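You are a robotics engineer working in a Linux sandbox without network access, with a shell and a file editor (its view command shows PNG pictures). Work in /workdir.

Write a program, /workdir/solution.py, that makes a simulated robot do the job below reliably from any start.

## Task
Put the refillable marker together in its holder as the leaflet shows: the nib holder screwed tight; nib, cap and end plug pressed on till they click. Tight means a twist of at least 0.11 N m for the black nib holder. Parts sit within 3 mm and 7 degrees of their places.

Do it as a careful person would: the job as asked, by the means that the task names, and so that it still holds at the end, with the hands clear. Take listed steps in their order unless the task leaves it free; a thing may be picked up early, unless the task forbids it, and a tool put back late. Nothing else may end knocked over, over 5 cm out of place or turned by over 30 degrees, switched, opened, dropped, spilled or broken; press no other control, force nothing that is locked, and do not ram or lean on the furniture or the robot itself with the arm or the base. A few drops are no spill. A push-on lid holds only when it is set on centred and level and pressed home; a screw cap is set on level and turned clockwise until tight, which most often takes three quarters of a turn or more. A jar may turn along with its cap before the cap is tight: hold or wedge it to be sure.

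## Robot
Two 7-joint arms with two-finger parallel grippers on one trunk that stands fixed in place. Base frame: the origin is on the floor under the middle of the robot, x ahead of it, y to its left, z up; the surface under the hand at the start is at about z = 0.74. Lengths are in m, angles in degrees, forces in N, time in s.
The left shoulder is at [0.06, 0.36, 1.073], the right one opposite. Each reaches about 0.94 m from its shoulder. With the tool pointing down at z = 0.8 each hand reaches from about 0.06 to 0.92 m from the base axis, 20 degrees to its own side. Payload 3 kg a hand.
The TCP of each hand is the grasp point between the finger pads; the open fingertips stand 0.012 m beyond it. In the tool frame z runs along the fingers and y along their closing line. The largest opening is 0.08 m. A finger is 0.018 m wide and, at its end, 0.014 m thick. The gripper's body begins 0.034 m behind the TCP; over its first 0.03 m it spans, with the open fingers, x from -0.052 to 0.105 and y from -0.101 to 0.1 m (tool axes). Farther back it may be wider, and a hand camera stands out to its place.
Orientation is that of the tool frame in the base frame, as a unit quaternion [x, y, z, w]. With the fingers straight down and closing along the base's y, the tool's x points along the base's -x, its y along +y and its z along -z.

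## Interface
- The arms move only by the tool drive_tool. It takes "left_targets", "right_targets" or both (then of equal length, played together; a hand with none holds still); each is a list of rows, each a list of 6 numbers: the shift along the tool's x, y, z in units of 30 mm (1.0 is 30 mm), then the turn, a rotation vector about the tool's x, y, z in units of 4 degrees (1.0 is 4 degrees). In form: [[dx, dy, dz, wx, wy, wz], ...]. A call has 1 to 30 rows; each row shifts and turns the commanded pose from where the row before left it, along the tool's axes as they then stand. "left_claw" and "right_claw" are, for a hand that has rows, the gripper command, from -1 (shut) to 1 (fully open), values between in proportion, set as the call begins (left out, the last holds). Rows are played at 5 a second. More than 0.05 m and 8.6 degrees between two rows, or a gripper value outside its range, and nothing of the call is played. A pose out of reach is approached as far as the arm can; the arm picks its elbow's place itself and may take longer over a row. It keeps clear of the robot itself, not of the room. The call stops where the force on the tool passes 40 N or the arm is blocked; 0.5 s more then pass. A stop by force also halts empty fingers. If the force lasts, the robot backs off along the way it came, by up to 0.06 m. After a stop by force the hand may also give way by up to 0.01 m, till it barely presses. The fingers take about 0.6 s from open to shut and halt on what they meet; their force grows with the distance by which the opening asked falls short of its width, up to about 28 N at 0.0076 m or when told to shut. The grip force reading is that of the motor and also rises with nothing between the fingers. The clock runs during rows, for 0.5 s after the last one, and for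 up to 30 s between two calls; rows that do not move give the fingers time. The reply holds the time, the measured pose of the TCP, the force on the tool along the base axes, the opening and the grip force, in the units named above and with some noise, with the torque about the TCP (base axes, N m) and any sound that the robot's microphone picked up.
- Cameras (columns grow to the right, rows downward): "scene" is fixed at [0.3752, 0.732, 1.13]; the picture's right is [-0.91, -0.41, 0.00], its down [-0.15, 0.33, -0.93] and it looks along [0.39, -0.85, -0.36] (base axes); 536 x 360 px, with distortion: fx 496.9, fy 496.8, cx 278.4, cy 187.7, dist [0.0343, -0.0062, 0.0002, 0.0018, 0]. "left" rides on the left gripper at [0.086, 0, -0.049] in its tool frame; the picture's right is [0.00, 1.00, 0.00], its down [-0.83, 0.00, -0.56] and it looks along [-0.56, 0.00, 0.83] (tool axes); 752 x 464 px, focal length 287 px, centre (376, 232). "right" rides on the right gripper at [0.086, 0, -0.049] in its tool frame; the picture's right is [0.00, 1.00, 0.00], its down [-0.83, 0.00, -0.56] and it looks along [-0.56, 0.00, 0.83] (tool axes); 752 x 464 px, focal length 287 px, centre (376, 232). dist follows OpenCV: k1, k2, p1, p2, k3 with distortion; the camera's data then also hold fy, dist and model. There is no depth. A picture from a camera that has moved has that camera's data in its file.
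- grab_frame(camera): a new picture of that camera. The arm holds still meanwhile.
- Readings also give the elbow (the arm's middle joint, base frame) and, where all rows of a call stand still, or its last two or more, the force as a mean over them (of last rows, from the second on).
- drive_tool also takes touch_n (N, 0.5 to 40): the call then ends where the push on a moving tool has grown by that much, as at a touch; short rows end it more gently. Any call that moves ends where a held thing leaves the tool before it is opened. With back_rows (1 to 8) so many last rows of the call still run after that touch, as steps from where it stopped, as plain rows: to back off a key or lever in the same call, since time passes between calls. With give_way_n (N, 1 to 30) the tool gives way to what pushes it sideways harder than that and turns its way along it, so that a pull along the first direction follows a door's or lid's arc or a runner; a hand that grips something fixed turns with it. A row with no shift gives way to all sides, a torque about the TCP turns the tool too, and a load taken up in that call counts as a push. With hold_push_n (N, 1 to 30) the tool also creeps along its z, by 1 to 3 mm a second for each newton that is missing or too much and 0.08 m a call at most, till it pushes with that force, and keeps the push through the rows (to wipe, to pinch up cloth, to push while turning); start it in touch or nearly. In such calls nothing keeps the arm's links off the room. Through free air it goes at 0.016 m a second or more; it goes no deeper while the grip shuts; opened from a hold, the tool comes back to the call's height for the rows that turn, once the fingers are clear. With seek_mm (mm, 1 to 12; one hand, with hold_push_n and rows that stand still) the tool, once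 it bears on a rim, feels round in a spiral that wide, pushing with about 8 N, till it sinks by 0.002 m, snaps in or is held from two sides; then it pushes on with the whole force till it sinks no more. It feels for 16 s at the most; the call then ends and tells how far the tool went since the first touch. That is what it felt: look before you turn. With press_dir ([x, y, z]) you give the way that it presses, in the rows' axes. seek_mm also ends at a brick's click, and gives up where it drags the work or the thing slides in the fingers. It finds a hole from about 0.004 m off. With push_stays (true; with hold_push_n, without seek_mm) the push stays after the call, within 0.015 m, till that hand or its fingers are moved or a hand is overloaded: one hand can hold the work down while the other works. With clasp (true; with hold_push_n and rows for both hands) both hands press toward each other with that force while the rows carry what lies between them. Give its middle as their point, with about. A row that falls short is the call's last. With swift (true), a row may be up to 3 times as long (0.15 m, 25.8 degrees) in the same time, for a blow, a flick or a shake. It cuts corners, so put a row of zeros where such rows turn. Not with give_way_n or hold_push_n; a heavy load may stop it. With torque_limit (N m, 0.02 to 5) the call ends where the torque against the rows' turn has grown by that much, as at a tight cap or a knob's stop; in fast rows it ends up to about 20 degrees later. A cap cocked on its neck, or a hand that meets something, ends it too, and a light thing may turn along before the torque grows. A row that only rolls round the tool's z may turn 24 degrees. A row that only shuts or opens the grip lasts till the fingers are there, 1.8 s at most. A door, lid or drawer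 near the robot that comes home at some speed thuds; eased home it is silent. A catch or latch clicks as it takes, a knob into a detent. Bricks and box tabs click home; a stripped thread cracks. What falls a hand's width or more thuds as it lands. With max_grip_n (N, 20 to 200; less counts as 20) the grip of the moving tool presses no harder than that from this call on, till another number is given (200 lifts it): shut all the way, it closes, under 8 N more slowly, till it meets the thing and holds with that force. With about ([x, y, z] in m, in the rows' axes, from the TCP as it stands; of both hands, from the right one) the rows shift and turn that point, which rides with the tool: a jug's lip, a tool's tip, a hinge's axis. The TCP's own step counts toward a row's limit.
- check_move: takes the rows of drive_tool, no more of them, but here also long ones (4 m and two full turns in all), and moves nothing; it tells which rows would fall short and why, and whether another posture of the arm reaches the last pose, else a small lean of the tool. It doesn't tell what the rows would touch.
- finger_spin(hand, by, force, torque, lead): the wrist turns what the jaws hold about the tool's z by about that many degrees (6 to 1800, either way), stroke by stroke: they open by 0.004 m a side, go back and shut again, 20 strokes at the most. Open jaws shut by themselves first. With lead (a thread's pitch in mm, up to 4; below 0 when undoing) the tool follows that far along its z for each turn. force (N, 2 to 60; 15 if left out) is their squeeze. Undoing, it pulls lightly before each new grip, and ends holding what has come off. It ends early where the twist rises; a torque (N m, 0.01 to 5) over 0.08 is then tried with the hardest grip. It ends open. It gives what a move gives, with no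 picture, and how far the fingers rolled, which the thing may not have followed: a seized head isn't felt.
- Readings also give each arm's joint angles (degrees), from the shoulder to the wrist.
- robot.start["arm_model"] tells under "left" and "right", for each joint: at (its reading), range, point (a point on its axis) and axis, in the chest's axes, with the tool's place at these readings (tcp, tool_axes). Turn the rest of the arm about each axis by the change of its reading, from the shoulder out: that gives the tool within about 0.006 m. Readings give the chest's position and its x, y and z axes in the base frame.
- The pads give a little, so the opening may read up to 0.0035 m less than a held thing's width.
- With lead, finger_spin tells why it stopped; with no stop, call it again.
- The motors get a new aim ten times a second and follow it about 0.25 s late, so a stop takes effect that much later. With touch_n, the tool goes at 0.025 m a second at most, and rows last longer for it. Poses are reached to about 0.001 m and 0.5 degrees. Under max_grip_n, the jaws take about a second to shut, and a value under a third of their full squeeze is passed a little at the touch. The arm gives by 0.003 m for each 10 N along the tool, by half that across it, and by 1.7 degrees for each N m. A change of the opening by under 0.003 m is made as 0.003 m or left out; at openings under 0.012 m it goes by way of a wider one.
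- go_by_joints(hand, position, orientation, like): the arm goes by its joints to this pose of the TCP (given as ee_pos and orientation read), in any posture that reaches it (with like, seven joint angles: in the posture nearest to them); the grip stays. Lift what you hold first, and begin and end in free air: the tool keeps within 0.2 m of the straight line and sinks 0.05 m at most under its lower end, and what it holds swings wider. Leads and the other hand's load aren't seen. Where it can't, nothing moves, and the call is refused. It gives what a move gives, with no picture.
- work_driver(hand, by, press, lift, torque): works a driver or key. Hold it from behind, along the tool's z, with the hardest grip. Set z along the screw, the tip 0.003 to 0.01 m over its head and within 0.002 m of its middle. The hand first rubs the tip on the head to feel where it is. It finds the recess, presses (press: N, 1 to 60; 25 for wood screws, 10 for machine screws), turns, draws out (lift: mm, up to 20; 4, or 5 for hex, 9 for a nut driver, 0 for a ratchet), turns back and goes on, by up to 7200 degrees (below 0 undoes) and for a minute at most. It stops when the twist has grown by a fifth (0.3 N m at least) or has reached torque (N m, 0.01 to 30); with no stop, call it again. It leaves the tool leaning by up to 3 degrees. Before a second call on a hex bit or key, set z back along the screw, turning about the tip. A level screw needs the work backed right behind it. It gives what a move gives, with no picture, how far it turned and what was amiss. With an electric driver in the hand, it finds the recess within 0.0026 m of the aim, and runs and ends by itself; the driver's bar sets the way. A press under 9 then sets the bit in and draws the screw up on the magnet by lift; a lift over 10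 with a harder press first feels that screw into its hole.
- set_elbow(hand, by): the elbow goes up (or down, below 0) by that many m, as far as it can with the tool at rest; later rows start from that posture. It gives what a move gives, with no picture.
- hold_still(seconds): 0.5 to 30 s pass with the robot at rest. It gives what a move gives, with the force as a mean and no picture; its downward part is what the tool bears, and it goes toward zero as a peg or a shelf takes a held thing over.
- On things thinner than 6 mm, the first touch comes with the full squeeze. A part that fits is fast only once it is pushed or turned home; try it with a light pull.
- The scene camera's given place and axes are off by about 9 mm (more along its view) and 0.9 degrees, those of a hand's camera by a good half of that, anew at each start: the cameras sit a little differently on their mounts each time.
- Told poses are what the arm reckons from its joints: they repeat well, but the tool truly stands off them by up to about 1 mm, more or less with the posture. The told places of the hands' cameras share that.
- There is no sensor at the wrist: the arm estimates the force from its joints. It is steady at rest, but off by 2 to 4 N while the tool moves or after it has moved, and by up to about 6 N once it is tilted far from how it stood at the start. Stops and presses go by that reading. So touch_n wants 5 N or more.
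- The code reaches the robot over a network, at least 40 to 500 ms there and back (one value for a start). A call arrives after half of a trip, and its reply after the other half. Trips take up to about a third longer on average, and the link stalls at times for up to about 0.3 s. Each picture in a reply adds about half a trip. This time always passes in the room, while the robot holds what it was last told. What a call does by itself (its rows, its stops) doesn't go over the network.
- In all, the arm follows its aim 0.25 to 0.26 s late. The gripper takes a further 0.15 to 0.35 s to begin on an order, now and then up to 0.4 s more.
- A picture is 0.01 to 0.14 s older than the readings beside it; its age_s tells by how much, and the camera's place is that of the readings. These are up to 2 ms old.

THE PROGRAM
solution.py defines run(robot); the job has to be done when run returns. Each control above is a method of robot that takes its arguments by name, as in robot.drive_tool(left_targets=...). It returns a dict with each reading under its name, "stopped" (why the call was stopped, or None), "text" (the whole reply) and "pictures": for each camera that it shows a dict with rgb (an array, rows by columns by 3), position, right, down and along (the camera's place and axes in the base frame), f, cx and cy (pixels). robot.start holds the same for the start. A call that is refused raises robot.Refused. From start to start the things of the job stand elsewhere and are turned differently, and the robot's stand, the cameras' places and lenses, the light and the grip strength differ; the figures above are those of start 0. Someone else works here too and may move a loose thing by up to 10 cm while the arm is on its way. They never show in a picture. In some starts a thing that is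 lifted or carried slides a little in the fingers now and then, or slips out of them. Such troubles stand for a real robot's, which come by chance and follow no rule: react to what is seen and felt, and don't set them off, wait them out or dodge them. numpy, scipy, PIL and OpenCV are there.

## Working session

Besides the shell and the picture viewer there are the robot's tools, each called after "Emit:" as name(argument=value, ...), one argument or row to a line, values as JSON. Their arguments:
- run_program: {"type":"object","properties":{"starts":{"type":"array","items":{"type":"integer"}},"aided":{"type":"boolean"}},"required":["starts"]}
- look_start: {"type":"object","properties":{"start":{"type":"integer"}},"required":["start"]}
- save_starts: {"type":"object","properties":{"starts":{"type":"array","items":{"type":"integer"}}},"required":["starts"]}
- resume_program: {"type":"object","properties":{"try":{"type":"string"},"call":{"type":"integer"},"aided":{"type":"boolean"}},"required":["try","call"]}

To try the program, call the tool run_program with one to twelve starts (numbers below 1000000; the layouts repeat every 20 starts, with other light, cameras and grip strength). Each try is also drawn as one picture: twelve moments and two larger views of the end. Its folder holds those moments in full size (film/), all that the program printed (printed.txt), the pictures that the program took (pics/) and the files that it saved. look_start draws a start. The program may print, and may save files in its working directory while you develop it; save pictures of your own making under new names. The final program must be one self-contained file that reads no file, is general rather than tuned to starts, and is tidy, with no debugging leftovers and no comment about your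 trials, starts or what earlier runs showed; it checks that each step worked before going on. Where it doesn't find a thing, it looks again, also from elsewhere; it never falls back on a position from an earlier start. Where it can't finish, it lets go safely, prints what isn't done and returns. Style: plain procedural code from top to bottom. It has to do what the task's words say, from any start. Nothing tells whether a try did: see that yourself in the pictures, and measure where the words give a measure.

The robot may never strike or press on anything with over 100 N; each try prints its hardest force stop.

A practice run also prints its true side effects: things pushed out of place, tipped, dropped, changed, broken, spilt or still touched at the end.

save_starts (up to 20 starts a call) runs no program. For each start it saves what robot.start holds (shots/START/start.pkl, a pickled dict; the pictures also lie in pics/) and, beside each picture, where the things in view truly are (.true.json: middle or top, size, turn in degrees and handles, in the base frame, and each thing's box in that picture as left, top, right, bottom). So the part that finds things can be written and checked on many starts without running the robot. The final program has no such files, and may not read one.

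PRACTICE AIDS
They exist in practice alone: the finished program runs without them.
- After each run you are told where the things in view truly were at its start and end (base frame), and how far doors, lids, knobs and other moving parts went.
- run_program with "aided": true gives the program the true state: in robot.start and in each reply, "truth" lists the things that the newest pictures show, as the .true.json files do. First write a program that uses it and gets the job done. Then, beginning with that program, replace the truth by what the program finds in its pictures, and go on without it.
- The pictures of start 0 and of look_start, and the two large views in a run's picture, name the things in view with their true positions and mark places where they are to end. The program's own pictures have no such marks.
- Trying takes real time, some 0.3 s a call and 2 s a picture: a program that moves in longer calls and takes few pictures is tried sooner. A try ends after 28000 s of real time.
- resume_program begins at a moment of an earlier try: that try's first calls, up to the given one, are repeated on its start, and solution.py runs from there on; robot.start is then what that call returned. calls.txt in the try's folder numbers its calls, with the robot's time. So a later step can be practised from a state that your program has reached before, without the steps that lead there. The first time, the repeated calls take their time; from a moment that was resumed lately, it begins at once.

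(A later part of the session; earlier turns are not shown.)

Emit:
run_program(
  starts=[420,421,422,423,424,425,426,427,428,429],
)

```text
start 420: the program ran to its end; ended at 509 s after 358 calls; force stops 0; side effects: none; picture: runs/047_start420/film.png
truly, at the start (base frame, m): steel marker holder middle [0.698, 0.084, 0.764], turned -163.0 degrees; marker barrel middle [0.734, 0.302, 0.797], turned -111.0 degrees; teal ink cartridge middle [0.706, 0.231, 0.799], turned -111.0 degrees; teal collar middle [0.647, 0.295, 0.754], turned -111.0 degrees; black nib holder middle [0.729, -0.082, 0.766], turned -90.0 degrees; felt nib middle [0.649, -0.082, 0.764], turned -90.0 degrees; white marker cap middle [0.729, -0.158, 0.775], turned -90.0 degrees; teal end plug middle [0.649, -0.158, 0.754], turned -90.0 degrees; barrel tray middle [0.683, 0.281, 0.753], turned -111.0 degrees; nib tray middle [0.689, -0.12, 0.75], turned -90.0 degrees
truly, at the end (base frame, m): steel marker holder middle [0.698, 0.084, 0.764], turned -163.0 degrees; marker barrel middle [0.698, 0.084, 0.814], turned -163.0 degrees; teal ink cartridge middle [0.697, 0.084, 0.828], turned -124.0 degrees; teal collar middle [0.698, 0.084, 0.851], turned -137.0 degrees; black nib holder middle [0.698, 0.084, 0.876], turned -69.0 degrees; felt nib middle [0.698, 0.084, 0.9], turned -55.0 degrees; white marker cap middle [0.698, 0.084, 0.901], turned -67.0 degrees; teal end plug middle [0.698, 0.084, 0.933], turned -65.0 degrees; barrel tray middle [0.683, 0.28, 0.753], turned -111.0 degrees; nib tray middle [0.689, -0.12, 0.75], turned -90.0 degrees
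The marker is put together.

start 421: the program ran to its end; ended at 617 s after 356 calls; force stops 0; side effects: none; picture: runs/047_start421/film.png
truly, at the start (base frame, m): steel marker holder middle [0.585, 0.016, 0.764], turned -17.0 degrees; marker barrel middle [0.67, 0.244, 0.797], turned -88.0 degrees; teal ink cartridge middle [0.673, 0.168, 0.799], turned -88.0 degrees; teal collar middle [0.594, 0.203, 0.754], turned -88.0 degrees; black nib holder middle [0.679, -0.132, 0.766], turned -90.0 degrees; felt nib middle [0.599, -0.132, 0.764], turned -90.0 degrees; white marker cap middle [0.679, -0.208, 0.775], turned -90.0 degrees; teal end plug middle [0.599, -0.208, 0.754], turned -90.0 degrees; barrel tray middle [0.632, 0.205, 0.753], turned -88.0 degrees; nib tray middle [0.639, -0.17, 0.75], turned -90.0 degrees
truly, at the end (base frame, m): steel marker holder middle [0.585, 0.016, 0.764], turned -17.0 degrees; marker barrel middle [0.585, 0.016, 0.814], turned -76.0 degrees; teal ink cartridge middle [0.585, 0.016, 0.828], turned -111.0 degrees; teal collar middle [0.585, 0.016, 0.851], turned -113.0 degrees; black nib holder middle [0.585, 0.016, 0.876], turned -67.0 degrees; felt nib middle [0.585, 0.016, 0.9], turned -53.0 degrees; white marker cap middle [0.585, 0.016, 0.901], turned -66.0 degrees; teal end plug middle [0.585, 0.016, 0.933], turned -64.0 degrees; barrel tray middle [0.632, 0.204, 0.753], turned -88.0 degrees; nib tray middle [0.639, -0.169, 0.75], turned -90.0 degrees
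The marker is put together.

start 422: the program ran to its end; ended at 456 s after 341 calls; force stops 0; side effects: none; picture: runs/047_start422/film.png
truly, at the start (base frame, m): steel marker holder middle [0.586, 0.071, 0.764], turned -36.0 degrees; marker barrel middle [0.681, 0.31, 0.797], turned -100.0 degrees; teal ink cartridge middle [0.667, 0.236, 0.799], turned -100.0 degrees; teal collar middle [0.598, 0.287, 0.754], turned -100.0 degrees; black nib holder middle [0.679, -0.082, 0.766], turned -90.0 degrees; felt nib middle [0.599, -0.082, 0.764], turned -90.0 degrees; white marker cap middle [0.679, -0.158, 0.775], turned -90.0 degrees; teal end plug middle [0.599, -0.158, 0.754], turned -90.0 degrees; nib tray middle [0.639, -0.12, 0.75], turned -90.0 degrees; barrel tray middle [0.635, 0.28, 0.753], turned -100.0 degrees
truly, at the end (base frame, m): steel marker holder middle [0.586, 0.071, 0.764], turned -36.0 degrees; marker barrel middle [0.586, 0.071, 0.814], turned -158.0 degrees; teal ink cartridge middle [0.586, 0.071, 0.828], turned -122.0 degrees; teal collar middle [0.586, 0.071, 0.851], turned -132.0 degrees; black nib holder middle [0.586, 0.071, 0.876], turned -65.0 degrees; felt nib middle [0.586, 0.071, 0.9], turned -50.0 degrees; white marker cap middle [0.586, 0.071, 0.901], turned -61.0 degrees; teal end plug middle [0.586, 0.071, 0.933], turned -61.0 degrees; barrel tray middle [0.635, 0.28, 0.753], turned -101.0 degrees; nib tray middle [0.639, -0.12, 0.75], turned -90.0 degrees
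The marker is put together.

start 423: the program ran to its end; ended at 554 s after 351 calls; force stops 0; side effects: none; picture: runs/047_start423/film.png
truly, at the start (base frame, m): steel marker holder middle [0.649, 0.019, 0.764], turned 89.0 degrees; marker barrel middle [0.686, 0.262, 0.797], turned -104.0 degrees; teal ink cartridge middle [0.667, 0.188, 0.799], turned -104.0 degrees; teal collar middle [0.601, 0.244, 0.754], turned -104.0 degrees; black nib holder middle [0.687, -0.164, 0.766], turned -95.0 degrees; felt nib middle [0.607, -0.156, 0.764], turned -95.0 degrees; white marker cap middle [0.68, -0.24, 0.775], turned -95.0 degrees; teal end plug middle [0.6, -0.232, 0.754], turned -95.0 degrees; barrel tray middle [0.638, 0.235, 0.753], turned -104.0 degrees; nib tray middle [0.643, -0.198, 0.75], turned -95.0 degrees; marker leaflet middle [0.868, 0.139, 0.873], turned -88.0 degrees
truly, at the end (base frame, m): steel marker holder middle [0.649, 0.019, 0.764], turned 89.0 degrees; marker barrel middle [0.649, 0.019, 0.814], turned -152.0 degrees; teal ink cartridge middle [0.649, 0.019, 0.828], turned -135.0 degrees; teal collar middle [0.649, 0.019, 0.851], turned -134.0 degrees; black nib holder middle [0.649, 0.019, 0.876], turned -78.0 degrees; felt nib middle [0.649, 0.019, 0.9], turned -63.0 degrees; white marker cap middle [0.649, 0.019, 0.901], turned -72.0 degrees; teal end plug middle [0.649, 0.019, 0.933], turned -73.0 degrees; barrel tray middle [0.638, 0.235, 0.753], turned -104.0 degrees; nib tray middle [0.643, -0.198, 0.75], turned -95.0 degrees
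The marker is put together.

start 424: the program ran to its end; ended at 492 s after 378 calls; force stops 0; side effects: none; picture: runs/047_start424/film.png
truly, at the start (base frame, m): steel marker holder middle [0.598, 0.079, 0.764], turned 109.0 degrees; marker barrel middle [0.666, 0.325, 0.797], turned -75.0 degrees; teal ink cartridge middle [0.685, 0.252, 0.799], turned -75.0 degrees; teal collar middle [0.6, 0.269, 0.754], turned -75.0 degrees; black nib holder middle [0.679, -0.082, 0.766], turned -90.0 degrees; felt nib middle [0.599, -0.082, 0.764], turned -90.0 degrees; white marker cap middle [0.679, -0.158, 0.775], turned -90.0 degrees; teal end plug middle [0.599, -0.158, 0.754], turned -90.0 degrees; barrel tray middle [0.637, 0.278, 0.753], turned -75.0 degrees; nib tray middle [0.639, -0.12, 0.75], turned -90.0 degrees; marker leaflet middle [0.885, 0.0, 0.873], turned -87.0 degrees
truly, at the end (base frame, m): steel marker holder middle [0.598, 0.079, 0.764], turned 109.0 degrees; marker barrel middle [0.598, 0.079, 0.814], turned -71.0 degrees; teal ink cartridge middle [0.598, 0.079, 0.828], turned -102.0 degrees; teal collar middle [0.598, 0.079, 0.851], turned -108.0 degrees; black nib holder middle [0.598, 0.079, 0.876], turned -66.0 degrees; felt nib middle [0.598, 0.079, 0.9], turned -50.0 degrees; white marker cap middle [0.598, 0.079, 0.901], turned -62.0 degrees; teal end plug middle [0.598, 0.079, 0.933], turned -61.0 degrees; barrel tray middle [0.637, 0.278, 0.753], turned -75.0 degrees; nib tray middle [0.639, -0.119, 0.75], turned -90.0 degrees
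The marker is put together.

start 425: the program ran to its end; ended at 456 s after 349 calls; force stops 0; side effects: none; picture: runs/047_start425/film.png
truly, at the start (base frame, m): steel marker holder middle [0.782, -0.037, 0.764], turned -101.0 degrees; marker barrel middle [0.763, 0.224, 0.797], turned -69.0 degrees; teal ink cartridge middle [0.79, 0.153, 0.799], turned -69.0 degrees; teal collar middle [0.704, 0.161, 0.754], turned -69.0 degrees; black nib holder middle [0.779, -0.182, 0.766], turned -90.0 degrees; felt nib middle [0.699, -0.182, 0.764], turned -90.0 degrees; white marker cap middle [0.779, -0.258, 0.775], turned -90.0 degrees; teal end plug middle [0.699, -0.258, 0.754], turned -90.0 degrees; barrel tray middle [0.739, 0.175, 0.753], turned -69.0 degrees; nib tray middle [0.739, -0.22, 0.75], turned -90.0 degrees
truly, at the end (base frame, m): steel marker holder middle [0.782, -0.037, 0.764], turned -101.0 degrees; marker barrel middle [0.782, -0.037, 0.814], turned -102.0 degrees; teal ink cartridge middle [0.782, -0.036, 0.828], turned -88.0 degrees; teal collar middle [0.782, -0.037, 0.851], turned -92.0 degrees; black nib holder middle [0.782, -0.037, 0.876], turned -82.0 degrees; felt nib middle [0.782, -0.037, 0.9], turned -65.0 degrees; white marker cap middle [0.782, -0.037, 0.901], turned -66.0 degrees; teal end plug middle [0.782, -0.037, 0.933], turned -66.0 degrees; nib tray middle [0.739, -0.22, 0.75], turned -90.0 degrees; barrel tray middle [0.739, 0.175, 0.753], turned -69.0 degrees
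The marker is put together.

start 426: the program ran to its end; ended at 452 s after 342 calls; force stops 0; side effects: none; picture: runs/047_start426/film.png
truly, at the start (base frame, m): steel marker holder middle [0.649, 0.071, 0.764], turned 63.0 degrees; marker barrel middle [0.676, 0.32, 0.797], turned -89.0 degrees; teal ink cartridge middle [0.678, 0.244, 0.799], turned -89.0 degrees; teal collar middle [0.599, 0.281, 0.754], turned -89.0 degrees; black nib holder middle [0.679, -0.082, 0.766], turned -90.0 degrees; felt nib middle [0.599, -0.082, 0.764], turned -90.0 degrees; white marker cap middle [0.679, -0.158, 0.775], turned -90.0 degrees; teal end plug middle [0.599, -0.158, 0.754], turned -90.0 degrees; barrel tray middle [0.637, 0.281, 0.753], turned -89.0 degrees; nib tray middle [0.639, -0.12, 0.75], turned -90.0 degrees; marker leaflet middle [0.905, 0.069, 0.873], turned -84.0 degrees
truly, at the end (base frame, m): steel marker holder middle [0.649, 0.071, 0.764], turned 63.0 degrees; marker barrel middle [0.649, 0.071, 0.814], turned -58.0 degrees; teal ink cartridge middle [0.648, 0.071, 0.828], turned -105.0 degrees; teal collar middle [0.649, 0.071, 0.851], turned -118.0 degrees; black nib holder middle [0.649, 0.071, 0.876], turned -71.0 degrees; felt nib middle [0.649, 0.071, 0.9], turned -54.0 degrees; white marker cap middle [0.649, 0.071, 0.901], turned -64.0 degrees; teal end plug middle [0.649, 0.071, 0.933], turned -64.0 degrees; barrel tray middle [0.637, 0.281, 0.753], turned -89.0 degrees; nib tray middle [0.639, -0.12, 0.75], turned -90.0 degrees
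The marker is put together.

start 427: the program ran to its end; ended at 433 s after 346 calls; force stops 0; side effects: none; picture: runs/047_start427/film.png
truly, at the start (base frame, m): steel marker holder middle [0.694, -0.003, 0.764], turned -67.0 degrees; marker barrel middle [0.679, 0.248, 0.797], turned -90.0 degrees; teal ink cartridge middle [0.679, 0.172, 0.799], turned -90.0 degrees; teal collar middle [0.601, 0.21, 0.754], turned -90.0 degrees; black nib holder middle [0.679, -0.132, 0.766], turned -90.0 degrees; felt nib middle [0.599, -0.132, 0.764], turned -90.0 degrees; white marker cap middle [0.679, -0.208, 0.775], turned -90.0 degrees; teal end plug middle [0.599, -0.208, 0.754], turned -90.0 degrees; barrel tray middle [0.639, 0.21, 0.753], turned -90.0 degrees; nib tray middle [0.639, -0.17, 0.75], turned -90.0 degrees
truly, at the end (base frame, m): steel marker holder middle [0.694, -0.003, 0.764], turned -67.0 degrees; marker barrel middle [0.694, -0.003, 0.814], turned -68.0 degrees; teal ink cartridge middle [0.694, -0.004, 0.828], turned -111.0 degrees; teal collar middle [0.694, -0.003, 0.851], turned -124.0 degrees; black nib holder middle [0.694, -0.003, 0.876], turned -76.0 degrees; felt nib middle [0.694, -0.003, 0.9], turned -60.0 degrees; white marker cap middle [0.694, -0.003, 0.901], turned -70.0 degrees; teal end plug middle [0.694, -0.003, 0.933], turned -71.0 degrees; barrel tray middle [0.639, 0.211, 0.753], turned -90.0 degrees; nib tray middle [0.639, -0.17, 0.75], turned -90.0 degrees
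The marker is put together.

start 428: the program ran to its end; ended at 579 s after 412 calls; force stops 0; side effects: none; picture: runs/047_start428/film.png
truly, at the start (base frame, m): steel marker holder middle [0.794, 0.029, 0.764], turned 73.0 degrees; marker barrel middle [0.77, 0.265, 0.797], turned -88.0 degrees; teal ink cartridge middle [0.773, 0.189, 0.799], turned -88.0 degrees; teal collar middle [0.693, 0.223, 0.754], turned -87.0 degrees; black nib holder middle [0.779, -0.132, 0.766], turned -90.0 degrees; felt nib middle [0.699, -0.132, 0.764], turned -90.0 degrees; white marker cap middle [0.779, -0.208, 0.775], turned -90.0 degrees; teal end plug middle [0.699, -0.208, 0.754], turned -90.0 degrees; nib tray middle [0.739, -0.17, 0.75], turned -90.0 degrees; barrel tray middle [0.731, 0.225, 0.753], turned -88.0 degrees
truly, at the end (base frame, m): steel marker holder middle [0.794, 0.029, 0.764], turned 73.0 degrees; marker barrel middle [0.794, 0.029, 0.814], turned -108.0 degrees; teal ink cartridge middle [0.794, 0.029, 0.828], turned -104.0 degrees; teal collar middle [0.794, 0.029, 0.851], turned -103.0 degrees; black nib holder middle [0.794, 0.029, 0.876], turned -75.0 degrees; felt nib middle [0.794, 0.029, 0.9], turned -71.0 degrees; white marker cap middle [0.794, 0.029, 0.901], turned -72.0 degrees; teal end plug middle [0.794, 0.029, 0.933], turned -72.0 degrees; barrel tray middle [0.731, 0.224, 0.753], turned -87.0 degrees; nib tray middle [0.739, -0.17, 0.75], turned -90.0 degrees
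The marker is put together.

start 429: the program ran to its end; ended at 439 s after 345 calls; force stops 0; side effects: none; picture: runs/047_start429/film.png
truly, at the start (base frame, m): steel marker holder middle [0.603, -0.026, 0.764], turned -26.0 degrees; marker barrel middle [0.671, 0.194, 0.797], turned -81.0 degrees; teal ink cartridge middle [0.683, 0.119, 0.799], turned -81.0 degrees; teal collar middle [0.6, 0.144, 0.754], turned -81.0 degrees; black nib holder middle [0.679, -0.182, 0.766], turned -90.0 degrees; felt nib middle [0.599, -0.182, 0.764], turned -90.0 degrees; white marker cap middle [0.679, -0.258, 0.775], turned -90.0 degrees; teal end plug middle [0.599, -0.258, 0.754], turned -90.0 degrees; barrel tray middle [0.638, 0.15, 0.753], turned -81.0 degrees; marker leaflet middle [0.876, -0.019, 0.873], turned -97.0 degrees; nib tray middle [0.639, -0.22, 0.75], turned -90.0 degrees
truly, at the end (base frame, m): steel marker holder middle [0.603, -0.026, 0.764], turned -26.0 degrees; marker barrel middle [0.603, -0.026, 0.814], turned -87.0 degrees; teal ink cartridge middle [0.604, -0.026, 0.828], turned -108.0 degrees; teal collar middle [0.604, -0.026, 0.851], turned -109.0 degrees; black nib holder middle [0.603, -0.026, 0.876], turned -76.0 degrees; felt nib middle [0.603, -0.026, 0.9], turned -58.0 degrees; white marker cap middle [0.603, -0.026, 0.901], turned -58.0 degrees; teal end plug middle [0.603, -0.026, 0.933], turned -69.0 degrees; nib tray middle [0.638, -0.22, 0.75], turned -90.0 degrees; barrel tray middle [0.637, 0.15, 0.753], turned -81.0 degrees
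The marker is put together.
```

```bash
cd /workdir && for r in runs/046*; do echo == $r; awk '/> screw_tight/{f=1} f&&/> leave_in_marker/{exit} f' $r/full.txt | grep " t[0-9]" | tail -4 | sed -E 's/F \[[^]]*\] //' | cut -c1-230; done
```

```text
== runs/046_start206
    240 t370 r [649.6, 70.0, 884.3] [-0.0, 0.1, -13.8] Mz 0.24 op 0.0304 0.0    {cartridge 648 71 774 t0} nhyaw -71 {NH 649 71 855 t0}
    241 t374 r [649.4, 70.1, 886.5] [-0.1, 0.2, 86.3] Mz 0.2 op 0.0304 0.1    nhyaw -71
    242 t375 r [649.5, 70.1, 886.6] [-0.1, 0.2, 86.1] Mz 0.21 op 0.0174 30.5    {cartridge 649 71 774 t0} {collar 650 71 847 t0} nhyaw -70
    243 t376 r [649.0, 69.9, 886.5] [-0.0, 0.3, 82.1] Mz 0.22 op 0.0174 31.0 STOP stopped in row 3 (right hand): the torque grew by the amount asked   {collar 649 71 847 t0} nhyaw -71
== runs/046_start302
    254 t382 r [587.2, 70.6, 884.9] [0.2, 0.1, -10.7] Mz -0.12 op 0.0295 0.1    {cartridge 586 72 774 t0} {collar 587 71 847 t0} nhyaw -66
    255 t386 r [587.2, 71.0, 886.7] [-0.2, -0.0, 89.2] Mz -0.03 op 0.0295 0.1    nhyaw -66
    256 t387 r [587.3, 70.9, 886.8] [-0.2, -0.0, 89.1] Mz -0.01 op 0.0175 30.7    {barrel 587 71 762 t1} {cartridge 587 72 774 t0} {collar 587 71 847 t1} nhyaw -65 {NH 587 71 855 t1}
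    257 t389 r [586.7, 70.9, 886.6] [-0.0, 0.2, 85.1] Mz -0.05 op 0.0175 30.7 STOP stopped in row 3 (right hand): the torque grew by the amount asked   {barrel 586 71 762 t0} {collar 587 71 847 t0} nhyaw -66 {NH 587 71 855 t0}
== runs/046_start367
    278 t441 r [694.0, -1.6, 885.8] [0.3, -0.1, 79.8] Mz -0.2 op 0.0304 0.1    nhyaw -78
      279 t442 r [694.1, -2.0, 887.7] [0.1, 0.2, 79.3] Mz -0.21 op 0.0304 0.1    nhyaw -78
    280 t443 r [694.2, -2.1, 887.6] [-0.0, 0.2, 79.3] Mz -0.25 op 0.0175 32.8    {barrel 694 -3 762 t1} {cartridge 695 -3 774 t1} {collar 694 -3 847 t1} nhyaw -77 {NH 695 -3 855 t1}
    281 t444 r [693.8, -1.9, 887.6] [-0.0, 0.2, 77.7] Mz -0.2 op 0.0175 32.9 STOP stopped in row 3 (right hand): the torque grew by the amount asked   {barrel 694 -3 762 t0} {cartridge 695 -3 774 t0} {collar 694 -3 847 t0} nhyaw -
== runs/046_start416
      274 t425 r [664.6, 26.7, 885.5] [-0.2, -0.0, 82.7] Mz -0.07 op 0.0304 0.1    nhyaw -74
      275 t426 r [663.8, 27.3, 886.4] [0.2, 0.4, 82.7] Mz -0.1 op 0.0304 0.0    nhyaw -74
    276 t427 r [664.0, 27.4, 886.6] [0.1, 0.2, 82.7] Mz -0.11 op 0.0174 30.5    nhyaw -73
    277 t428 r [663.9, 27.4, 886.5] [0.2, 0.1, 80.2] Mz -0.12 op 0.0174 30.9 STOP stopped in row 3 (right hand): the torque grew by the amount asked   nhyaw -73
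```

Emit:
run_program(
  starts=[430,431,432,433,434,435,436,437,438,439],
)

```text
start 430: the program ran to its end; ended at 460 s after 364 calls; force stops 0; side effects: none; picture: runs/048_start430/film.png
truly, at the start (base frame, m): steel marker holder middle [0.697, 0.062, 0.764], turned 14.0 degrees; marker barrel middle [0.675, 0.323, 0.797], turned -95.0 degrees; teal ink cartridge middle [0.667, 0.248, 0.799], turned -95.0 degrees; teal collar middle [0.593, 0.293, 0.754], turned -95.0 degrees; black nib holder middle [0.678, -0.084, 0.766], turned -94.0 degrees; felt nib middle [0.598, -0.078, 0.764], turned -94.0 degrees; white marker cap middle [0.673, -0.159, 0.775], turned -94.0 degrees; teal end plug middle [0.593, -0.154, 0.754], turned -94.0 degrees; barrel tray middle [0.631, 0.289, 0.753], turned -95.0 degrees; nib tray middle [0.635, -0.119, 0.75], turned -94.0 degrees; marker leaflet middle [0.885, 0.113, 0.873], turned -86.0 degrees
truly, at the end (base frame, m): steel marker holder middle [0.697, 0.062, 0.764], turned 14.0 degrees; marker barrel middle [0.697, 0.062, 0.814], turned -166.0 degrees; teal ink cartridge middle [0.697, 0.062, 0.828], turned -110.0 degrees; teal collar middle [0.697, 0.062, 0.851], turned -128.0 degrees; black nib holder middle [0.697, 0.062, 0.876], turned -80.0 degrees; felt nib middle [0.697, 0.062, 0.9], turned -59.0 degrees; white marker cap middle [0.697, 0.062, 0.901], turned -69.0 degrees; teal end plug middle [0.697, 0.062, 0.933], turned -70.0 degrees; barrel tray middle [0.631, 0.29, 0.753], turned -96.0 degrees; nib tray middle [0.635, -0.119, 0.75], turned -94.0 degrees
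The marker is put together.

start 431: the program ran to its end; ended at 494 s after 357 calls; force stops 0; side effects: none; picture: runs/048_start431/film.png
truly, at the start (base frame, m): steel marker holder middle [0.644, -0.041, 0.764], turned 53.0 degrees; marker barrel middle [0.727, 0.195, 0.797], turned -86.0 degrees; teal ink cartridge middle [0.733, 0.119, 0.799], turned -86.0 degrees; teal collar middle [0.652, 0.151, 0.754], turned -86.0 degrees; black nib holder middle [0.729, -0.182, 0.766], turned -90.0 degrees; felt nib middle [0.649, -0.182, 0.764], turned -90.0 degrees; white marker cap middle [0.729, -0.258, 0.775], turned -90.0 degrees; teal end plug middle [0.649, -0.258, 0.754], turned -90.0 degrees; barrel tray middle [0.69, 0.154, 0.753], turned -86.0 degrees; nib tray middle [0.689, -0.22, 0.75], turned -90.0 degrees
truly, at the end (base frame, m): steel marker holder middle [0.644, -0.041, 0.764], turned 53.0 degrees; marker barrel middle [0.644, -0.041, 0.814], turned -68.0 degrees; teal ink cartridge middle [0.644, -0.04, 0.828], turned -111.0 degrees; teal collar middle [0.644, -0.04, 0.851], turned -117.0 degrees; black nib holder middle [0.644, -0.041, 0.876], turned -77.0 degrees; felt nib middle [0.644, -0.041, 0.9], turned -61.0 degrees; white marker cap middle [0.644, -0.041, 0.901], turned -62.0 degrees; teal end plug middle [0.644, -0.041, 0.933], turned -62.0 degrees; nib tray middle [0.689, -0.22, 0.75], turned -90.0 degrees; barrel tray middle [0.69, 0.154, 0.753], turned -86.0 degrees
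The marker is put together.

start 432: the program ran to its end; ended at 550 s after 405 calls; force stops 0; side effects: none; picture: runs/048_start432/film.png
truly, at the start (base frame, m): steel marker holder middle [0.665, -0.101, 0.764], turned 171.0 degrees; marker barrel middle [0.73, 0.166, 0.797], turned -92.0 degrees; teal ink cartridge middle [0.728, 0.09, 0.799], turned -92.0 degrees; teal collar middle [0.651, 0.131, 0.754], turned -92.0 degrees; black nib holder middle [0.73, -0.232, 0.766], turned -95.0 degrees; felt nib middle [0.651, -0.225, 0.764], turned -95.0 degrees; white marker cap middle [0.724, -0.308, 0.775], turned -95.0 degrees; teal end plug middle [0.644, -0.3, 0.754], turned -95.0 degrees; nib tray middle [0.687, -0.266, 0.75], turned -95.0 degrees; barrel tray middle [0.689, 0.13, 0.753], turned -92.0 degrees
truly, at the end (base frame, m): steel marker holder middle [0.665, -0.101, 0.764], turned 171.0 degrees; marker barrel middle [0.665, -0.101, 0.814], turned -130.0 degrees; teal ink cartridge middle [0.665, -0.101, 0.828], turned -119.0 degrees; teal collar middle [0.665, -0.1, 0.851], turned -123.0 degrees; black nib holder middle [0.665, -0.101, 0.876], turned -89.0 degrees; felt nib middle [0.665, -0.101, 0.9], turned -76.0 degrees; white marker cap middle [0.665, -0.101, 0.901], turned -73.0 degrees; teal end plug middle [0.665, -0.101, 0.933], turned -73.0 degrees; nib tray middle [0.687, -0.266, 0.75], turned -95.0 degrees; barrel tray middle [0.689, 0.13, 0.753], turned -92.0 degrees
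The marker is put together.

start 433: the program ran to its end; ended at 459 s after 357 calls; force stops 0; side effects: none; picture: runs/048_start433/film.png
truly, at the start (base frame, m): steel marker holder middle [0.58, 0.015, 0.764], turned -164.0 degrees; marker barrel middle [0.674, 0.248, 0.797], turned -92.0 degrees; teal ink cartridge middle [0.672, 0.173, 0.799], turned -92.0 degrees; teal collar middle [0.595, 0.213, 0.754], turned -92.0 degrees; black nib holder middle [0.679, -0.132, 0.766], turned -90.0 degrees; felt nib middle [0.599, -0.132, 0.764], turned -90.0 degrees; white marker cap middle [0.679, -0.208, 0.775], turned -90.0 degrees; teal end plug middle [0.599, -0.208, 0.754], turned -90.0 degrees; barrel tray middle [0.633, 0.212, 0.753], turned -92.0 degrees; marker leaflet middle [0.885, -0.027, 0.873], turned -80.0 degrees; nib tray middle [0.639, -0.17, 0.75], turned -90.0 degrees
truly, at the end (base frame, m): steel marker holder middle [0.58, 0.015, 0.764], turned -164.0 degrees; marker barrel middle [0.58, 0.015, 0.814], turned -104.0 degrees; teal ink cartridge middle [0.581, 0.015, 0.828], turned -115.0 degrees; teal collar middle [0.58, 0.016, 0.851], turned -112.0 degrees; black nib holder middle [0.58, 0.015, 0.876], turned -70.0 degrees; felt nib middle [0.58, 0.015, 0.9], turned -78.0 degrees; white marker cap middle [0.58, 0.015, 0.901], turned -64.0 degrees; teal end plug middle [0.58, 0.015, 0.933], turned -64.0 degrees; barrel tray middle [0.633, 0.212, 0.753], turned -92.0 degrees; nib tray middle [0.639, -0.17, 0.75], turned -90.0 degrees
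The marker is put together.

start 434: the program ran to its end; ended at 466 s after 363 calls; force stops 0; side effects: none; picture: runs/048_start434/film.png
truly, at the start (base frame, m): steel marker holder middle [0.696, -0.025, 0.764], turned -167.0 degrees; marker barrel middle [0.673, 0.22, 0.797], turned -83.0 degrees; teal ink cartridge middle [0.682, 0.145, 0.799], turned -83.0 degrees; teal collar middle [0.6, 0.173, 0.754], turned -83.0 degrees; black nib holder middle [0.679, -0.182, 0.766], turned -90.0 degrees; felt nib middle [0.599, -0.182, 0.764], turned -90.0 degrees; white marker cap middle [0.679, -0.258, 0.775], turned -90.0 degrees; teal end plug middle [0.599, -0.258, 0.754], turned -90.0 degrees; barrel tray middle [0.638, 0.178, 0.753], turned -83.0 degrees; nib tray middle [0.639, -0.22, 0.75], turned -90.0 degrees; marker leaflet middle [0.904, 0.003, 0.873], turned -95.0 degrees
truly, at the end (base frame, m): steel marker holder middle [0.696, -0.025, 0.764], turned -167.0 degrees; marker barrel middle [0.696, -0.025, 0.814], turned -108.0 degrees; teal ink cartridge middle [0.696, -0.025, 0.828], turned -107.0 degrees; teal collar middle [0.696, -0.025, 0.851], turned -105.0 degrees; black nib holder middle [0.696, -0.025, 0.876], turned -80.0 degrees; felt nib middle [0.696, -0.025, 0.9], turned -62.0 degrees; white marker cap middle [0.696, -0.025, 0.901], turned -62.0 degrees; teal end plug middle [0.696, -0.025, 0.933], turned -72.0 degrees; nib tray middle [0.639, -0.22, 0.75], turned -90.0 degrees; barrel tray middle [0.638, 0.177, 0.753], turned -83.0 degrees
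The marker is put together.

start 435: the program ran to its end; ended at 470 s after 358 calls; force stops 1, the hardest at 40 N; side effects: none; picture: runs/048_start435/film.png
truly, at the start (base frame, m): steel marker holder middle [0.699, 0.039, 0.764], turned -134.0 degrees; marker barrel middle [0.729, 0.248, 0.797], turned -90.0 degrees; teal ink cartridge middle [0.729, 0.172, 0.799], turned -90.0 degrees; teal collar middle [0.651, 0.21, 0.754], turned -90.0 degrees; black nib holder middle [0.729, -0.132, 0.766], turned -90.0 degrees; felt nib middle [0.649, -0.132, 0.764], turned -90.0 degrees; white marker cap middle [0.729, -0.208, 0.775], turned -90.0 degrees; teal end plug middle [0.649, -0.208, 0.754], turned -90.0 degrees; barrel tray middle [0.689, 0.21, 0.753], turned -90.0 degrees; nib tray middle [0.689, -0.17, 0.75], turned -90.0 degrees
truly, at the end (base frame, m): steel marker holder middle [0.7, 0.039, 0.764], turned -135.0 degrees; marker barrel middle [0.7, 0.039, 0.814], turned -75.0 degrees; teal ink cartridge middle [0.7, 0.038, 0.828], turned -107.0 degrees; teal collar middle [0.7, 0.039, 0.851], turned -108.0 degrees; black nib holder middle [0.7, 0.039, 0.876], turned -78.0 degrees; felt nib middle [0.7, 0.039, 0.9], turned -58.0 degrees; white marker cap middle [0.7, 0.039, 0.901], turned -69.0 degrees; teal end plug middle [0.7, 0.039, 0.933], turned -67.0 degrees; barrel tray middle [0.688, 0.209, 0.753], turned -90.0 degrees; nib tray middle [0.689, -0.17, 0.75], turned -90.0 degrees
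The marker is put together.

start 436: the program ran to its end; ended at 455 s after 336 calls; force stops 0; side effects: none; picture: runs/048_start436/film.png
truly, at the start (base frame, m): steel marker holder middle [0.664, 0.028, 0.764], turned -156.0 degrees; marker barrel middle [0.68, 0.274, 0.797], turned -89.0 degrees; teal ink cartridge middle [0.681, 0.198, 0.799], turned -89.0 degrees; teal collar middle [0.603, 0.235, 0.754], turned -89.0 degrees; black nib holder middle [0.679, -0.132, 0.766], turned -90.0 degrees; felt nib middle [0.599, -0.132, 0.764], turned -90.0 degrees; white marker cap middle [0.679, -0.208, 0.775], turned -90.0 degrees; teal end plug middle [0.599, -0.208, 0.754], turned -90.0 degrees; barrel tray middle [0.641, 0.235, 0.753], turned -89.0 degrees; nib tray middle [0.639, -0.17, 0.75], turned -90.0 degrees
truly, at the end (base frame, m): steel marker holder middle [0.664, 0.028, 0.764], turned -156.0 degrees; marker barrel middle [0.664, 0.028, 0.814], turned -98.0 degrees; teal ink cartridge middle [0.663, 0.028, 0.828], turned -109.0 degrees; teal collar middle [0.663, 0.028, 0.851], turned -110.0 degrees; black nib holder middle [0.664, 0.028, 0.876], turned -71.0 degrees; felt nib middle [0.664, 0.028, 0.9], turned -57.0 degrees; white marker cap middle [0.664, 0.028, 0.901], turned -67.0 degrees; teal end plug middle [0.664, 0.028, 0.933], turned -68.0 degrees; barrel tray middle [0.641, 0.236, 0.753], turned -89.0 degrees; nib tray middle [0.639, -0.17, 0.75], turned -90.0 degrees
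The marker is put together.

start 437: the program ran to its end; ended at 500 s after 404 calls; force stops 0; side effects: none; picture: runs/048_start437/film.png
truly, at the start (base frame, m): steel marker holder middle [0.741, 0.141, 0.764], turned 15.0 degrees; marker barrel middle [0.727, 0.371, 0.797], turned -98.0 degrees; teal ink cartridge middle [0.717, 0.295, 0.799], turned -98.0 degrees; teal collar middle [0.645, 0.343, 0.754], turned -98.0 degrees; black nib holder middle [0.732, -0.029, 0.766], turned -96.0 degrees; felt nib middle [0.653, -0.02, 0.764], turned -96.0 degrees; white marker cap middle [0.725, -0.104, 0.775], turned -96.0 degrees; teal end plug middle [0.645, -0.096, 0.754], turned -96.0 degrees; barrel tray middle [0.682, 0.338, 0.753], turned -98.0 degrees; nib tray middle [0.689, -0.062, 0.75], turned -96.0 degrees
truly, at the end (base frame, m): steel marker holder middle [0.741, 0.141, 0.764], turned 15.0 degrees; marker barrel middle [0.741, 0.141, 0.814], turned -165.0 degrees; teal ink cartridge middle [0.742, 0.142, 0.828], turned -115.0 degrees; teal collar middle [0.742, 0.141, 0.851], turned -120.0 degrees; black nib holder middle [0.741, 0.141, 0.876], turned -54.0 degrees; felt nib middle [0.741, 0.141, 0.9], turned -69.0 degrees; white marker cap middle [0.741, 0.141, 0.901], turned -69.0 degrees; teal end plug middle [0.741, 0.141, 0.933], turned -70.0 degrees; barrel tray middle [0.682, 0.338, 0.753], turned -97.0 degrees; nib tray middle [0.689, -0.062, 0.75], turned -96.0 degrees
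The marker is put together.

start 438: the program ran to its end; ended at 436 s after 328 calls; force stops 0; side effects: none; picture: runs/048_start438/film.png
truly, at the start (base frame, m): steel marker holder middle [0.716, 0.023, 0.764], turned -3.0 degrees; marker barrel middle [0.729, 0.248, 0.797], turned -90.0 degrees; teal ink cartridge middle [0.729, 0.172, 0.799], turned -90.0 degrees; teal collar middle [0.651, 0.21, 0.754], turned -90.0 degrees; black nib holder middle [0.733, -0.127, 0.766], turned -97.0 degrees; felt nib middle [0.653, -0.117, 0.764], turned -97.0 degrees; white marker cap middle [0.723, -0.202, 0.775], turned -97.0 degrees; teal end plug middle [0.644, -0.192, 0.754], turned -97.0 degrees; nib tray middle [0.688, -0.16, 0.75], turned -97.0 degrees; barrel tray middle [0.689, 0.21, 0.753], turned -90.0 degrees
truly, at the end (base frame, m): steel marker holder middle [0.716, 0.023, 0.764], turned -3.0 degrees; marker barrel middle [0.716, 0.023, 0.814], turned -64.0 degrees; teal ink cartridge middle [0.715, 0.022, 0.828], turned -109.0 degrees; teal collar middle [0.716, 0.023, 0.851], turned -112.0 degrees; black nib holder middle [0.716, 0.023, 0.876], turned -83.0 degrees; felt nib middle [0.716, 0.023, 0.9], turned -56.0 degrees; white marker cap middle [0.716, 0.023, 0.901], turned -77.0 degrees; teal end plug middle [0.716, 0.023, 0.933], turned -77.0 degrees; barrel tray middle [0.689, 0.21, 0.753], turned -90.0 degrees; nib tray middle [0.688, -0.159, 0.75], turned -97.0 degrees
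The marker is put together.

start 439: the program ran to its end; ended at 515 s after 348 calls; force stops 0; side effects: none; picture: runs/048_start439/film.png
truly, at the start (base frame, m): steel marker holder middle [0.591, 0.043, 0.764], turned 140.0 degrees; marker barrel middle [0.679, 0.265, 0.797], turned -100.0 degrees; teal ink cartridge middle [0.666, 0.191, 0.799], turned -100.0 degrees; teal collar middle [0.596, 0.242, 0.754], turned -100.0 degrees; black nib holder middle [0.684, -0.146, 0.766], turned -91.0 degrees; felt nib middle [0.604, -0.146, 0.764], turned -91.0 degrees; white marker cap middle [0.684, -0.222, 0.775], turned -91.0 degrees; teal end plug middle [0.604, -0.222, 0.754], turned -91.0 degrees; barrel tray middle [0.633, 0.235, 0.753], turned -100.0 degrees; nib tray middle [0.644, -0.184, 0.75], turned -91.0 degrees; marker leaflet middle [0.868, 0.043, 0.873], turned -87.0 degrees
truly, at the end (base frame, m): steel marker holder middle [0.591, 0.043, 0.764], turned 140.0 degrees; marker barrel middle [0.591, 0.043, 0.814], turned -161.0 degrees; teal ink cartridge middle [0.591, 0.043, 0.828], turned -122.0 degrees; teal collar middle [0.591, 0.043, 0.851], turned -123.0 degrees; black nib holder middle [0.591, 0.043, 0.876], turned -119.0 degrees; felt nib middle [0.591, 0.043, 0.9], turned -53.0 degrees; white marker cap middle [0.591, 0.043, 0.901], turned -62.0 degrees; teal end plug middle [0.591, 0.043, 0.933], turned -63.0 degrees; barrel tray middle [0.633, 0.235, 0.753], turned -100.0 degrees; nib tray middle [0.644, -0.184, 0.75], turned -90.0 degrees
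The marker is put together.
```

```bash
cd /workdir && md5sum solution.py dev/clean_v5.py && wc -l solution.py && ls && ls -t tries 2>/dev/null | head -30
```

```text
40aa357255e9e11139863a6cd00db6ae  solution.py
40aa357255e9e11139863a6cd00db6ae  dev/clean_v5.py
1150 solution.py
all_left.png
all_right.png
all_scene.png
dev
leaf.png
m1.png
m2.png
pics
runs
shots
solution.py
src
start0
```

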